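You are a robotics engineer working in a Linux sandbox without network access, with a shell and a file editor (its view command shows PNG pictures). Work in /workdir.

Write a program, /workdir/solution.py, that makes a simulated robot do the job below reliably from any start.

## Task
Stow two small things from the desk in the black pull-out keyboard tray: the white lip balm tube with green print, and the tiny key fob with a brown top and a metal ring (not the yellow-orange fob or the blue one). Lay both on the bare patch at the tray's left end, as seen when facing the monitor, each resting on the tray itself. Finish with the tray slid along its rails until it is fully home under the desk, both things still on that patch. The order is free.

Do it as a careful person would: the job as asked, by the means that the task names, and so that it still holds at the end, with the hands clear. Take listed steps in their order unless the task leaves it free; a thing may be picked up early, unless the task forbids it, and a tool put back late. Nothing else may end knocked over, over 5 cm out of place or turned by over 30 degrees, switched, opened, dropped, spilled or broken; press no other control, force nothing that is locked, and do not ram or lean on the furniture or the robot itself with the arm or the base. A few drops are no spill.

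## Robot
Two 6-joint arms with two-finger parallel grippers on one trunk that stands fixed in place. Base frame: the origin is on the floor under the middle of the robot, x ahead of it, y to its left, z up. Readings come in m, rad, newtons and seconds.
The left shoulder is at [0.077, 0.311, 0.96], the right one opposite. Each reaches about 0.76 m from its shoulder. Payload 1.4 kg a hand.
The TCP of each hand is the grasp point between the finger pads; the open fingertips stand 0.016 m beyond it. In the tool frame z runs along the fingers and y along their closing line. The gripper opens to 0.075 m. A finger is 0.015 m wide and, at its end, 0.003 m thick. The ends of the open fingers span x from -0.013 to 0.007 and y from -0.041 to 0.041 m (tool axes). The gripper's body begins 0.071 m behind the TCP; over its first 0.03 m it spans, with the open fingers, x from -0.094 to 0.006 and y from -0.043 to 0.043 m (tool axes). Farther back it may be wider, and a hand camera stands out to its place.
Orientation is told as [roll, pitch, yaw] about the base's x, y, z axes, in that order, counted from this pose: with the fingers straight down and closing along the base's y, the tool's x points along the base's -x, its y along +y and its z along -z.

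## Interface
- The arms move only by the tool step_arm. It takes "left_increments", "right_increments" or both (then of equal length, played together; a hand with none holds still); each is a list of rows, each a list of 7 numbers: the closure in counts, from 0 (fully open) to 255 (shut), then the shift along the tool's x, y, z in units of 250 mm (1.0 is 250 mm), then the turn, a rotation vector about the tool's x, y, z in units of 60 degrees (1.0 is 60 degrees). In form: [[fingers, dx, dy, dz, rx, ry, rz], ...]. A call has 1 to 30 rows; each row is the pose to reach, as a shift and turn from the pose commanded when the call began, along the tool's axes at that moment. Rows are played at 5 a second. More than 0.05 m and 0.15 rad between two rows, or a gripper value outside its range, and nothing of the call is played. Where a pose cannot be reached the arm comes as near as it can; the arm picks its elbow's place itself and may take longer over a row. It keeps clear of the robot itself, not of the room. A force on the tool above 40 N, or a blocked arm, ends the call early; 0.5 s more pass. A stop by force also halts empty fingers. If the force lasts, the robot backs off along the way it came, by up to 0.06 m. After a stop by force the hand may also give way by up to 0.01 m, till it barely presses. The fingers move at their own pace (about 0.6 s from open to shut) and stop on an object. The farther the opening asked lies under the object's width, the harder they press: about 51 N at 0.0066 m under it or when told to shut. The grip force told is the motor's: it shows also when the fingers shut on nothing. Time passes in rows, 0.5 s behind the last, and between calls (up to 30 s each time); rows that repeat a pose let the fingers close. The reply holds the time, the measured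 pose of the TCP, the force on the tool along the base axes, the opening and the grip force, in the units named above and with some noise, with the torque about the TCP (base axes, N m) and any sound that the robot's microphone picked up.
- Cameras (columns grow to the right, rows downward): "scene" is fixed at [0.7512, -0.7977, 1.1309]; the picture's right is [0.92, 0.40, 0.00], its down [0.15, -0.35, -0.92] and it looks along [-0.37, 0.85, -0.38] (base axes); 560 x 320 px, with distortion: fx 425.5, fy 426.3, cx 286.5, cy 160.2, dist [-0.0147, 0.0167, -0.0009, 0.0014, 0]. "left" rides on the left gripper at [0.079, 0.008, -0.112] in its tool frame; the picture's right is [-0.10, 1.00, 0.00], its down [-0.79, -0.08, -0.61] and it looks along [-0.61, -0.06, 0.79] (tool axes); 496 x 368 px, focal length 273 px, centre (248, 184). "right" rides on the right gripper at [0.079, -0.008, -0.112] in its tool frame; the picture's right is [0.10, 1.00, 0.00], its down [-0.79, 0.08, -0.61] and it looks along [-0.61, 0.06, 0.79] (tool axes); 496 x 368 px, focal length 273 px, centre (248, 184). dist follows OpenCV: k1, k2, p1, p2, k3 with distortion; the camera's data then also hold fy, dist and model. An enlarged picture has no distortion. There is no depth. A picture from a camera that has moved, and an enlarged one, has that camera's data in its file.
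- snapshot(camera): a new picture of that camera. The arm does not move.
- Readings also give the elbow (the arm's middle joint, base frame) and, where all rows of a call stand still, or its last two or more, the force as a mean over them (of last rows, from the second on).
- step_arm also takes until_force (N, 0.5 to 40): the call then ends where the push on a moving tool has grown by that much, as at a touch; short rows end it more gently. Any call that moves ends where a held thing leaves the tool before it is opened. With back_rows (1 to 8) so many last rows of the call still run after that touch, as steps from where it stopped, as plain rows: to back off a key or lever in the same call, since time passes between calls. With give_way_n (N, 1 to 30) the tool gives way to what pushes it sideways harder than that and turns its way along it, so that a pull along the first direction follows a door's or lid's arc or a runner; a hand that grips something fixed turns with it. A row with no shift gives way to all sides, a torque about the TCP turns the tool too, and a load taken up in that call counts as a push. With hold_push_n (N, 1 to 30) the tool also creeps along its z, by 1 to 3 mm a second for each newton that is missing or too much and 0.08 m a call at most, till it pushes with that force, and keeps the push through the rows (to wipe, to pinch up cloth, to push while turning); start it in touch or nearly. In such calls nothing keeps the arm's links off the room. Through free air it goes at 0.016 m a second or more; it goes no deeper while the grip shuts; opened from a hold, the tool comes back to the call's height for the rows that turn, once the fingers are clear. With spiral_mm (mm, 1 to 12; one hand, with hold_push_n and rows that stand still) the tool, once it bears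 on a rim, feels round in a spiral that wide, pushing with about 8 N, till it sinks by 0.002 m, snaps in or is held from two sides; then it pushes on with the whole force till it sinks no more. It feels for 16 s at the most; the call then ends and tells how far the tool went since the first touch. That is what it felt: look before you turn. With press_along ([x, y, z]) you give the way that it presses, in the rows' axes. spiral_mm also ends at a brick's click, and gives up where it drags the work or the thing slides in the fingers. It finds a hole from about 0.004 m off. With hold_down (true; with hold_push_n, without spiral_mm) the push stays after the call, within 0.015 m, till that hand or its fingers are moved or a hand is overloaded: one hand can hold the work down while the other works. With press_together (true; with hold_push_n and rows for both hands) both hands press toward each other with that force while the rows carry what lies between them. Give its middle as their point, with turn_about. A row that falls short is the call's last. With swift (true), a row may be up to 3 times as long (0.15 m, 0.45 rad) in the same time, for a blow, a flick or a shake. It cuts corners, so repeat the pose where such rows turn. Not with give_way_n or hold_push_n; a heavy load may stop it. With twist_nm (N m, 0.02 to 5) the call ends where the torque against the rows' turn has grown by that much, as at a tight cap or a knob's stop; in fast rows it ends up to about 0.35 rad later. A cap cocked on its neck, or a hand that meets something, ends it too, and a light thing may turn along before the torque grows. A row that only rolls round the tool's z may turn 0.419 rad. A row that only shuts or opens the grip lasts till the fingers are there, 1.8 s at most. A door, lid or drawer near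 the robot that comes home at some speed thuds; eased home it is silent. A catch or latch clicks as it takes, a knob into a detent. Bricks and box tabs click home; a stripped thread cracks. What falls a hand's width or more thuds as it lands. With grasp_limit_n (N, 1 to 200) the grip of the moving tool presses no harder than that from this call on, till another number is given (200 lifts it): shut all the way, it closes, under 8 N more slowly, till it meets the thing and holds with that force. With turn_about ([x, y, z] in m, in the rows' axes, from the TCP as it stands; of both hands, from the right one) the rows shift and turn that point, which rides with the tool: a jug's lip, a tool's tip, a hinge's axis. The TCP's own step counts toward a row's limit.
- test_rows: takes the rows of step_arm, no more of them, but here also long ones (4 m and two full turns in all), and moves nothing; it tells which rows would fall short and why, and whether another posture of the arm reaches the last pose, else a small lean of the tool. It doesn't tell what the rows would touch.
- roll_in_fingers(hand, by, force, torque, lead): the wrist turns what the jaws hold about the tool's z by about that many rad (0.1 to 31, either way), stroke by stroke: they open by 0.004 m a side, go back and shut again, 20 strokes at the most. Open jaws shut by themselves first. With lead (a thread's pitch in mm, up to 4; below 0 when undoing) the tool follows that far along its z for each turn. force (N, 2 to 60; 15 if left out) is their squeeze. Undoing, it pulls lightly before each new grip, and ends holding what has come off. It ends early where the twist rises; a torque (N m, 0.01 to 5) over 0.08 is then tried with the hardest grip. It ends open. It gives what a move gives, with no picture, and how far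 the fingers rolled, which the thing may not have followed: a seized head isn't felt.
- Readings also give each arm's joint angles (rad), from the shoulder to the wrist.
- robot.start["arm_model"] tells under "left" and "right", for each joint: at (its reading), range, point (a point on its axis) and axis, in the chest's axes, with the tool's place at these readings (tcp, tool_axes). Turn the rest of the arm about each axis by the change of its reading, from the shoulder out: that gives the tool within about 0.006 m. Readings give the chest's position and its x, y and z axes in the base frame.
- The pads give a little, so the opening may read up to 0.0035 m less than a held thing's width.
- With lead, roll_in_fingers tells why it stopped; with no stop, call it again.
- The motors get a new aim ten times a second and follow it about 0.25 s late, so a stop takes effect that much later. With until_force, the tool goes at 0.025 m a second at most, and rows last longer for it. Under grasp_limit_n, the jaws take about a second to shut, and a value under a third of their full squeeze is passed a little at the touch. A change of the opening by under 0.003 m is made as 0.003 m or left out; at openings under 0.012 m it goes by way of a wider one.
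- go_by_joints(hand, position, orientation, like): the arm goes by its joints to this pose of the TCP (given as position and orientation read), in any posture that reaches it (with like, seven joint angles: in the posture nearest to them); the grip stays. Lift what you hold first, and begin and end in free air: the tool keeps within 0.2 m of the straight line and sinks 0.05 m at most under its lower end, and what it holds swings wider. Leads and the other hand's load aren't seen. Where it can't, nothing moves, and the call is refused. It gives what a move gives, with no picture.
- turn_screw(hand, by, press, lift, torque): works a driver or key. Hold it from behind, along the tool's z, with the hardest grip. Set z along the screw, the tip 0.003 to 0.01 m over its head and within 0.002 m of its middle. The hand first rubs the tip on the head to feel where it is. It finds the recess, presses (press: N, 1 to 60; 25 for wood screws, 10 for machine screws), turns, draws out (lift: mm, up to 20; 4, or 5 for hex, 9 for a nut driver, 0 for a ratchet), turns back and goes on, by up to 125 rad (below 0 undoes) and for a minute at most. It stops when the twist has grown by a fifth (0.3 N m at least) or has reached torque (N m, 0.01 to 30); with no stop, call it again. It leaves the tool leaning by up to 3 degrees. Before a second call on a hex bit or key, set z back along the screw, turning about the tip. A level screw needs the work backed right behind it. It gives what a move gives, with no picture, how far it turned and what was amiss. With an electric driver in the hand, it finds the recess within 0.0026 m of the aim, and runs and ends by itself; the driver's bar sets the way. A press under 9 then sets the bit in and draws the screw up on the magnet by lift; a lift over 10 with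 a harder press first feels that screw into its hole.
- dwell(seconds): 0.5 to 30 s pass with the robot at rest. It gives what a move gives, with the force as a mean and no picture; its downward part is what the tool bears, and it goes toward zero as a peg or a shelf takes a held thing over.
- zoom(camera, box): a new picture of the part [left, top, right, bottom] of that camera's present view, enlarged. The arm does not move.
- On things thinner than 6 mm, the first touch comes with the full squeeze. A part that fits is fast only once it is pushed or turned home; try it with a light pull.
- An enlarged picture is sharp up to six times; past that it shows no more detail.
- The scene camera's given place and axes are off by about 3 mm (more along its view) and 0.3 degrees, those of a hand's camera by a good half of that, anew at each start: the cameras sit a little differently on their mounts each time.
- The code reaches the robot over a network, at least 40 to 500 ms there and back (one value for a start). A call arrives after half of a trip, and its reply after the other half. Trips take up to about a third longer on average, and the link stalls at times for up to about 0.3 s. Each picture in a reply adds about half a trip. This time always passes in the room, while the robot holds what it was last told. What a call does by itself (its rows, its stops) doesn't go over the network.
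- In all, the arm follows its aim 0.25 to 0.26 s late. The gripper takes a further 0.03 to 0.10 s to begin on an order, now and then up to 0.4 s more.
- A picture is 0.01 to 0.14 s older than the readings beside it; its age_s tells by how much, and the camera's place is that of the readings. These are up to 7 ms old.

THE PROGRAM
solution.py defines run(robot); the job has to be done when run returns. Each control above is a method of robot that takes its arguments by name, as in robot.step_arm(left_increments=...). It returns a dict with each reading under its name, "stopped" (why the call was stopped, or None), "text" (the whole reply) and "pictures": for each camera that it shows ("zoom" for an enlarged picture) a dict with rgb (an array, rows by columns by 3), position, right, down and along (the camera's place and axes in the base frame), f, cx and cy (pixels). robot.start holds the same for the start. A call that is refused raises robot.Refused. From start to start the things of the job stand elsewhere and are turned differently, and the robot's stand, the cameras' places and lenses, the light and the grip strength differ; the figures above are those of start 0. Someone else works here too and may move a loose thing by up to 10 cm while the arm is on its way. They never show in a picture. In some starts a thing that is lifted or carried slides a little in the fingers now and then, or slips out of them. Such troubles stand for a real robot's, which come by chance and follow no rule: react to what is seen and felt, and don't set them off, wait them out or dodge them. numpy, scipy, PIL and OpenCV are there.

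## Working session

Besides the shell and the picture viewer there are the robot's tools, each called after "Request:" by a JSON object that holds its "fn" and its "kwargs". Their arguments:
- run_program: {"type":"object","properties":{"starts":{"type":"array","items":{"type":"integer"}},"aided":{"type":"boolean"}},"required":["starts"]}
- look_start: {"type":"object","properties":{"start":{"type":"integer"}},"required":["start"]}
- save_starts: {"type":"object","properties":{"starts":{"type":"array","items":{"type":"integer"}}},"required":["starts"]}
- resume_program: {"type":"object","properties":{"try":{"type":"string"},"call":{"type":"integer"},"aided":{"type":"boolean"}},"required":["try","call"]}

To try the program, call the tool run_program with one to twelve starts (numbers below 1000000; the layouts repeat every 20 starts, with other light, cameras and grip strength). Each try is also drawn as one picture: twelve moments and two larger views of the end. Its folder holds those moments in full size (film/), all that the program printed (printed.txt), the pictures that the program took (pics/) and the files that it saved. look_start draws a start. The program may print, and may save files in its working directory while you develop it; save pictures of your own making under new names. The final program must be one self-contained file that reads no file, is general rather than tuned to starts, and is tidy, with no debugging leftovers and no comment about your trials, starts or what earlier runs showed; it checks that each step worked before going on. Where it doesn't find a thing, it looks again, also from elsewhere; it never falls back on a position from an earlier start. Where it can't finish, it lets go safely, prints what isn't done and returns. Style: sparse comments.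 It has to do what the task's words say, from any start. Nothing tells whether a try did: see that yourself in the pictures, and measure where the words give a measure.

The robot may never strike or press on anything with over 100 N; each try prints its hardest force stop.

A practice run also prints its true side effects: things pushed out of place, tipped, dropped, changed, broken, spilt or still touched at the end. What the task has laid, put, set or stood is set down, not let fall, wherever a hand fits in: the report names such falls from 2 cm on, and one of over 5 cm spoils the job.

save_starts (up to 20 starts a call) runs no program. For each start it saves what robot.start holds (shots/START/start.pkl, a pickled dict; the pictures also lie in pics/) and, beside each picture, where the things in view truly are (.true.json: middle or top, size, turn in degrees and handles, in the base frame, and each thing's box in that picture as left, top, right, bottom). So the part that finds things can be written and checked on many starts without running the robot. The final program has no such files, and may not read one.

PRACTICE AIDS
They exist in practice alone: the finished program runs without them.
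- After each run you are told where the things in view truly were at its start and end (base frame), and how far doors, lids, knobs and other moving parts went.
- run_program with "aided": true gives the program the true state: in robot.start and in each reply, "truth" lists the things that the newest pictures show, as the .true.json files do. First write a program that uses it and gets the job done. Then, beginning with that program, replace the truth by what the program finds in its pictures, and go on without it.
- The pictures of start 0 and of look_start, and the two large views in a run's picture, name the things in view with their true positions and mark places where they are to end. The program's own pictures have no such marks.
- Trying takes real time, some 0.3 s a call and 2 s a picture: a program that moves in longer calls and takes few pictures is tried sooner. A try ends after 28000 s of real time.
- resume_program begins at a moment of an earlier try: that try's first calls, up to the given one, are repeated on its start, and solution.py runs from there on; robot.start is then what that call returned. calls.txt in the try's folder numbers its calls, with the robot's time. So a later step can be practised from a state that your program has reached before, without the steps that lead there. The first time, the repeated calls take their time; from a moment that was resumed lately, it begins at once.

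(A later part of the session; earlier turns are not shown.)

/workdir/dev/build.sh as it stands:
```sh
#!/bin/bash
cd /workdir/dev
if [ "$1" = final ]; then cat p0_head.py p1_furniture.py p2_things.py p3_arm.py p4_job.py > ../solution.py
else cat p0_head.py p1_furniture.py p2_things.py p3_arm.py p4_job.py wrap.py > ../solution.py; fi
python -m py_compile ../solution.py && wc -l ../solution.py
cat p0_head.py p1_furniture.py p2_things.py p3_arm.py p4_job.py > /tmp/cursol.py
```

```bash
cd /workdir; for s in 5003 5005 5007 5008; do echo "== $s"; grep -E "push \[|!!|watch_tray|plan_push" runs/046_start$s/trace.txt | tail -n 32 | cut -c1-150; done
```

```text
== 5003
  push [144] @[ 0.0214 -0.1339  0.5631](88,48,-1) d[-1. 25.  6.] F[ -1. -17.  15.] tray 0.2398
  push [145] @[ 0.0212 -0.1337  0.5635](87,47,-1) d[-1. 31. 10.] F[ -0. -16.  14.] tray 0.2398
  push [146] @[ 0.0209 -0.1333  0.5634](87,46,-1) d[-1. 37. 11.] F[ -1. -18.  16.] tray 0.2397
  push [147] @[ 0.0211 -0.1294  0.5635](86,45,-2) d[-1. 39. 12.] F[  0. -18.  17.] tray 0.2358
  push [148] @[ 0.0207 -0.1244  0.5636](86,45,-1) d[-1. 40. 13.] F[  1. -19.  18.] tray 0.2311
  push [149] @[ 0.0208 -0.1195  0.5634](86,45,-1) d[-1. 41. 13.] F[ -0. -19.  20.] tray 0.2259
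  push [150] @[ 0.0208 -0.1133  0.5634](86,46,-2) d[-1. 41. 14.] F[ -0. -19.  20.] tray 0.2199
  push [151] @[ 0.0211 -0.1083  0.5634](86,46,-2) d[-1. 42. 14.] F[ -1. -19.  21.] tray 0.2149
  push [152] @[ 0.0212 -0.0852  0.563 ](86,49,-3) d[-1. 38. 14.] F[ -1. -20.  20.] tray 0.1916
[153 t220.7] watch_tray([Sighting(x=np.float64(-0.041246810920969226), y=np.float64(-0.02555993814745725, -0.0852087048292705) -> True
  push [154] @[ 0.0215 -0.061   0.5626](85,52,-3) d[-1. 34. 14.] F[ -0. -18.  19.] tray 0.1673
  push [155] @[ 0.0218 -0.0386  0.5622](86,55,-3) d[-2. 32. 14.] F[ -1. -18.  17.] tray 0.1448
  push [156] @[ 0.0222 -0.0158  0.5618](86,58,-4) d[-2. 29. 14.] F[ -1. -20.  17.] tray 0.1221
  push [157] @[0.0226 0.0072 0.5614](86,61,-4) d[-3. 26. 14.] F[ -2. -20.  18.] tray 0.0994
  push [158] @[0.023  0.0295 0.5611](86,64,-4) d[-3. 24. 14.] F[ -1. -20.  16.] tray 0.0772
  push [159] @[0.0232 0.0514 0.5606](86,67,-5) d[-3. 22. 14.] F[ -1. -20.  14.] tray 0.0555
  push [160] @[0.0235 0.0735 0.5598](86,73,-4) d[-3. 20. 14.] F[ -2. -21.  16.] tray 0.034
  push [161] @[0.0235 0.0805 0.5595](86,75,-4) d[-3. 19. 13.] F[ -1. -19.  13.] tray 0.0272
  push [162] @[0.0236 0.087  0.5588](87,76,-4) d[-4. 18. 14.] F[ -3. -24.  18.] tray 0.0206
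  push [163] @[0.024  0.0893 0.5592](87,77,-4) d[-4. 19. 14.] F[ -2. -19.  13.] tray 0.0185
  push [164] @[0.0237 0.0914 0.5593](86,78,-4) d[-4. 20. 14.] F[ -3. -22.  15.] tray 0.0166
  push [165] @[0.0236 0.095  0.5591](86,78,-5) d[-4. 19. 14.] F[ -2. -21.  13.] tray 0.0131
  push [166] @[0.0238 0.098  0.5591](85,79,-5) d[-4. 19. 14.] F[ -1. -21.  12.] tray 0.01
  push [167] @[0.0239 0.1019 0.559 ](85,80,-5) d[-4. 18. 14.] F[ -1. -17.   8.] tray 0.0064
  push [168] @[0.0239 0.1039 0.5589](85,80,-5) d[-4. 19. 14.] F[ -2. -19.  13.] tray 0.0041
  push [169] @[0.0239 0.1079 0.5591](86,80,-4) d[-4. 18. 14.] F[ -1. -18.   9.] tray 0.0003
  push [170] @[0.0239 0.1083 0.5589](86,80,-4) d[-4. 21. 14.] F[ -2. -24.  14.] tray -0.0
   !! 171 ['stopped in row 6 (right hand): the force on the tool passed its limit at 40 N (the readings are from after the stop); the commanded pose i
  push [171] @[0.0243 0.1076 0.5608](88,82,-3) d[0. 0. 0.] F[ 0. -1.  1.] tray -0.0
[171 t253.3] push(<function Job.plan_push.<locals>.<lambda> at 0x7f596ce92fc0>, 0.5616546085120524) -> True
  push [172] @[0.0177 0.0595 0.5511](88,72,-2) d[ 2.  3. 10.] F[ 0.  4. -6.] tray -0.0
  push [173] @[ 0.0134 -0.0512  0.5546](88,58,-1) d[7. 3. 7.] F[-1.  1. -4.] tray -0.0
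== 5005
  push [128] @[ 0.0593 -0.1194  0.5567](85,57,-2) d[-1. 29. 11.] F[ -2. -16.   7.] tray 0.2355
  push [129] @[ 0.059  -0.1152  0.5566](84,57,-3) d[-1. 30. 12.] F[ -2. -16.   8.] tray 0.2317
  push [130] @[ 0.0593 -0.1103  0.5568](83,57,-3) d[-1. 32. 13.] F[ -3. -17.  10.] tray 0.2267
  push [131] @[ 0.0594 -0.0909  0.5562](82,58,-5) d[-1. 32. 14.] F[ -1. -17.  12.] tray 0.2072
  push [132] @[ 0.06   -0.0709  0.5558](81,59,-6) d[-2. 32. 15.] F[ -2. -18.  14.] tray 0.1874
[133 t193.7] watch_tray([Sighting(x=np.float64(0.04498558989001059), y=np.float64(-0.03977696468749657),, -0.07093691451051297) -> True
  push [134] @[ 0.0608 -0.0512  0.5551](81,61,-6) d[-3. 32. 16.] F[ -3. -16.  12.] tray 0.1677
  push [135] @[ 0.0612 -0.031   0.5546](81,63,-7) d[-3. 32. 17.] F[ -2. -18.  13.] tray 0.1478
  push [136] @[ 0.0617 -0.0096  0.554 ](81,65,-7) d[-3. 31. 18.] F[ -1. -16.  10.] tray 0.1268
  push [137] @[0.0624 0.0107 0.5536](81,67,-8) d[-4. 31. 19.] F[ -2. -18.  13.] tray 0.1067
  push [138] @[0.0628 0.0314 0.5532](81,69,-7) d[-5. 30. 20.] F[ -2. -17.  11.] tray 0.0865
  push [139] @[0.0637 0.0522 0.5523](81,72,-8) d[-5. 29. 21.] F[ -2. -19.  13.] tray 0.0663
  push [140] @[0.0647 0.073  0.552 ](80,76,-9) d[-6. 28. 22.] F[ -2. -17.  11.] tray 0.0462
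  push [141] @[0.065  0.0786 0.5515](79,77,-10) d[-7. 29. 22.] F[ -3. -18.  10.] tray 0.0408
  push [142] @[0.0648 0.0846 0.5514](78,78,-11) d[-7. 29. 23.] F[ -2. -19.  10.] tray 0.0353
  push [143] @[0.0653 0.0908 0.5512](77,79,-12) d[-7. 28. 23.] F[ -2. -15.   5.] tray 0.0292
  push [144] @[0.0655 0.0941 0.551 ](77,80,-12) d[-7. 28. 23.] F[ -2. -18.   9.] tray 0.0261
  push [145] @[0.0657 0.0968 0.5508](77,80,-12) d[-7. 29. 24.] F[ -3. -18.   9.] tray 0.0237
  push [146] @[0.0659 0.1007 0.5509](76,81,-13) d[-8. 28. 24.] F[ -3. -18.  10.] tray 0.0199
  push [147] @[0.0657 0.1032 0.5507](76,81,-13) d[-7. 28. 24.] F[ -2. -18.  10.] tray 0.0175
  push [148] @[0.0659 0.1061 0.5505](76,81,-13) d[-8. 28. 24.] F[ -2. -18.  10.] tray 0.0146
  push [149] @[0.066  0.1098 0.5506](77,81,-13) d[-8. 27. 25.] F[ -3. -18.  10.] tray 0.0109
  push [150] @[0.066  0.1128 0.5507](77,81,-13) d[-8. 28. 24.] F[ -4. -18.   9.] tray 0.0078
  push [151] @[0.0663 0.1155 0.5508](77,81,-13) d[-8. 28. 24.] F[ -2. -19.  10.] tray 0.0053
  push [152] @[0.0663 0.1181 0.5507](77,81,-13) d[-8. 28. 24.] F[ -3. -19.  11.] tray 0.0028
  push [153] @[0.0665 0.121  0.5508](77,81,-13) d[-8. 28. 24.] F[ -4. -18.   9.] tray -0.0
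  push [154] @[0.0666 0.1214 0.5502](76,82,-13) d[-8. 31. 25.] F[ -5. -24.  12.] tray -0.0
   !! 155 ['stopped in row 7 (right hand): the force on the tool passed its limit at 40 N (the readings are from after the stop); the commanded pose i
  push [155] @[0.0665 0.1196 0.5512](76,82,-14) d[0. 0. 0.] F[-3. -5.  5.] tray -0.0
[155 t235.4] push(<function Job.plan_push.<locals>.<lambda> at 0x7f46c92b3420>, 0.5557196298792999) -> True
  push [156] @[0.0549 0.074  0.542 ](84,78,-6) d[5. 1. 9.] F[ 1.  3. -4.] tray -0.0
  push [157] @[ 0.0555 -0.0476  0.5502](88,66,-1) d[ 4. -0.  6.] F[ 0.  1. -3.] tray -0.0
== 5007
  push [142] @[ 0.0218 -0.1229  0.5542](88,51,-1) d[-2. 19.  3.] F[ -0. -13.  10.] tray 0.2399
  push [143] @[ 0.0216 -0.1227  0.5549](88,50,-1) d[-2. 25.  6.] F[ -1. -15.  12.] tray 0.2398
  push [144] @[ 0.0214 -0.1224  0.5551](87,48,-1) d[-2. 31.  9.] F[ -1. -17.  12.] tray 0.2396
  push [145] @[ 0.0212 -0.1207  0.5551](87,48,-1) d[-2. 35. 11.] F[ -1. -18.  15.] tray 0.2379
  push [146] @[ 0.0214 -0.115   0.5553](87,48,-1) d[-2. 36. 12.] F[ -1. -19.  13.] tray 0.2324
  push [147] @[ 0.0213 -0.1093  0.5552](86,48,-1) d[-2. 36. 12.] F[ -1. -18.  16.] tray 0.2269
  push [148] @[ 0.0217 -0.088   0.555 ](85,50,-3) d[-2. 35. 12.] F[ -1. -19.  18.] tray 0.2056
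[149 t221.2] watch_tray([Sighting(x=np.float64(-0.02746163259016002), y=np.float64(-0.038321296022117264, -0.08795225038550847) -> True
  push [150] @[ 0.0221 -0.0659  0.5544](85,52,-3) d[-2. 33. 13.] F[ -1. -19.  16.] tray 0.184
  push [151] @[ 0.0227 -0.0433  0.5541](85,55,-3) d[-3. 30. 13.] F[  0. -18.  17.] tray 0.1621
  push [152] @[ 0.0234 -0.0205  0.5537](85,58,-3) d[-4. 27. 13.] F[  0. -17.  12.] tray 0.1396
  push [153] @[0.0239 0.     0.5532](86,61,-3) d[-4. 27. 13.] F[ -1. -18.  14.] tray 0.1195
  push [154] @[0.0242 0.0226 0.5527](86,63,-3) d[-5. 24. 14.] F[ -2. -19.  14.] tray 0.0975
  push [155] @[0.025  0.0436 0.5521](86,66,-3) d[-5. 23. 14.] F[ -2. -19.  14.] tray 0.0772
  push [156] @[0.0256 0.0643 0.5515](86,71,-3) d[-6. 22. 14.] F[ -1. -19.  14.] tray 0.0575
  push [157] @[0.0262 0.086  0.5508](86,76,-3) d[-7. 21. 15.] F[ -2. -19.  12.] tray 0.037
  push [158] @[0.0267 0.0916 0.5505](86,77,-3) d[-7. 21. 15.] F[ -1. -19.  12.] tray 0.032
  push [159] @[0.0265 0.0971 0.5503](86,79,-3) d[-7. 22. 16.] F[ -2. -22.  12.] tray 0.027
  push [160] @[0.0267 0.1001 0.5502](85,79,-4) d[-7. 21. 16.] F[ -2. -20.  11.] tray 0.0242
  push [161] @[0.0268 0.1035 0.5501](86,79,-4) d[-7. 21. 17.] F[ -3. -20.  12.] tray 0.021
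  push [162] @[0.0266 0.1068 0.5502](86,80,-3) d[-7. 21. 16.] F[ -2. -21.  12.] tray 0.0176
  push [163] @[0.027  0.1094 0.5502](86,80,-3) d[-7. 21. 16.] F[ -2. -21.  11.] tray 0.015
  push [164] @[0.0268 0.1126 0.5501](87,80,-3) d[-7. 21. 16.] F[ -2. -19.  12.] tray 0.0119
  push [165] @[0.0269 0.1161 0.5501](87,80,-3) d[-7. 20. 16.] F[ -2. -20.  12.] tray 0.0086
  push [166] @[0.0269 0.1193 0.5501](87,80,-3) d[-7. 20. 16.] F[ -3. -20.  11.] tray 0.0053
  push [167] @[0.027  0.1233 0.5502](87,80,-2) d[-7. 19. 16.] F[ -1. -16.   7.] tray 0.0017
   !! 168 ['heard: thud']
  push [168] @[0.0271 0.1253 0.5495](88,81,-2) d[-7. 20. 16.] F[ -3. -25.  16.] tray -0.0
  push [169] @[0.0273 0.1257 0.5492](88,81,-1) d[-8. 23. 18.] F[ -5. -29.  16.] tray -0.0
[169 t259.9] push(<function Job.plan_push.<locals>.<lambda> at 0x7f1d9f9f49a0>, 0.5527195795103921) -> True
  push [170] @[0.0164 0.0753 0.5402](87,76,-3) d[4. 5. 9.] F[-0.  2. -4.] tray -0.0
  push [171] @[ 0.0162 -0.0515  0.5474](89,59,-0) d[4. 4. 5.] F[-2.  2. -4.] tray -0.0
== 5008
  push [137] @[ 0.1809 -0.125   0.5676](86,64,-3) d[-1. 11. -1.] F[ 0. -9.  4.] tray 0.2399
  push [138] @[ 0.1805 -0.1243  0.5678](84,63,-4) d[-1. 17.  1.] F[ -0. -12.   6.] tray 0.2399
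  push [139] @[ 0.18   -0.1236  0.5681](82,63,-5) d[-1. 22.  4.] F[ -0. -15.   5.] tray 0.2398
  push [140] @[ 0.1798 -0.1231  0.5682](80,62,-6) d[-0. 27.  8.] F[  1. -16.   7.] tray 0.2398
  push [141] @[ 0.1796 -0.1218  0.5685](79,61,-8) d[-0. 32. 10.] F[ -0. -19.   8.] tray 0.2391
  push [142] @[ 0.1795 -0.1178  0.5684](79,61,-7) d[-0. 34. 11.] F[ -4. -20.  11.] tray 0.2354
  push [143] @[ 0.1794 -0.1133  0.5687](79,61,-7) d[-0. 36. 12.] F[ -3. -19.  10.] tray 0.231
  push [144] @[ 0.1791 -0.1086  0.5686](77,61,-8) d[ 0. 37. 12.] F[ -3. -21.  14.] tray 0.2264
  push [145] @[ 0.1791 -0.0881  0.5688](76,62,-10) d[ 0. 36. 12.] F[ -3. -19.  13.] tray 0.206
  push [146] @[ 0.1788 -0.0666  0.5687](76,63,-11) d[ 1. 35. 12.] F[ -3. -21.  15.] tray 0.1849
[147 t231.6] watch_tray([Sighting(x=np.float64(0.012536468236634174), y=np.float64(-0.03306685656287398), -0.06660784083347837) -> True
  push [148] @[ 0.1784 -0.047   0.5685](75,65,-13) d[ 1. 35. 12.] F[ -2. -21.  13.] tray 0.165
  push [149] @[ 0.1786 -0.0261  0.5686](75,67,-13) d[ 1. 34. 12.] F[ -3. -22.  14.] tray 0.144
  push [150] @[ 0.1788 -0.0047  0.5686](74,69,-15) d[ 1. 33. 12.] F[ -3. -21.  13.] tray 0.1227
  push [151] @[0.1792 0.0178 0.5682](75,71,-15) d[ 0. 30. 12.] F[ -7. -22.  18.] tray 0.0999
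  push [152] @[0.1788 0.0375 0.5682](74,73,-16) d[ 1. 31. 11.] F[ -6. -21.  14.] tray 0.0802
  push [153] @[0.1786 0.0583 0.5681](74,76,-17) d[ 1. 30. 11.] F[ -5. -20.  14.] tray 0.0593
  push [154] @[0.1787 0.0797 0.5682](73,79,-19) d[ 1. 29. 11.] F[ -4. -21.  14.] tray 0.0375
  push [155] @[0.1784 0.0864 0.5682](73,81,-19) d[ 1. 28. 11.] F[ -4. -21.  12.] tray 0.0308
  push [156] @[0.1785 0.0928 0.5682](73,82,-19) d[ 1. 28. 10.] F[ -5. -21.  13.] tray 0.0245
  push [157] @[0.1783 0.0954 0.5681](72,82,-20) d[ 1. 28. 10.] F[ -5. -19.  13.] tray 0.022
  push [158] @[0.1784 0.0979 0.5682](73,83,-19) d[ 1. 28. 11.] F[ -5. -21.  12.] tray 0.0193
  push [159] @[0.1783 0.1014 0.5681](73,83,-19) d[ 1. 28. 11.] F[ -5. -21.  12.] tray 0.0157
  push [160] @[0.1785 0.1049 0.5682](73,83,-19) d[ 1. 27. 11.] F[ -4. -21.  11.] tray 0.0123
  push [161] @[0.1785 0.1075 0.5683](73,83,-19) d[ 1. 28. 10.] F[ -6. -21.  12.] tray 0.01
  push [162] @[0.1787 0.1118 0.5686](75,83,-18) d[ 1. 26. 10.] F[ -2. -17.   5.] tray 0.0055
  push [163] @[0.1783 0.1153 0.5682](75,83,-18) d[ 1. 26. 10.] F[ -6. -23.  13.] tray 0.0022
  push [164] @[0.1785 0.1172 0.5683](75,83,-18) d[ 1. 27. 10.] F[ -4. -21.  10.] tray 0.0001
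  push [165] @[0.1784 0.1174 0.5681](74,83,-18) d[ 1. 30. 10.] F[ -7. -26.  16.] tray -0.0
[165 t267.3] push(<function Job.plan_push.<locals>.<lambda> at 0x7ff0bab73920>, 0.5648340423693033) -> True
  push [166] @[0.1759 0.0695 0.5601](85,79,-5) d[4. 3. 8.] F[ 0.  1. -5.] tray 0.0
  push [167] @[ 0.1766 -0.0496  0.5597](89,69,-1) d[3. 2. 5.] F[ 0.  2. -5.] tray 0.0
```

```bash
cd /workdir; dev/build.sh final; cmp solution.py dev/final_v5.py && cmp solution.py runs/045_start5000/solution.py && echo same
```

```text
1193 ../solution.py
same
```

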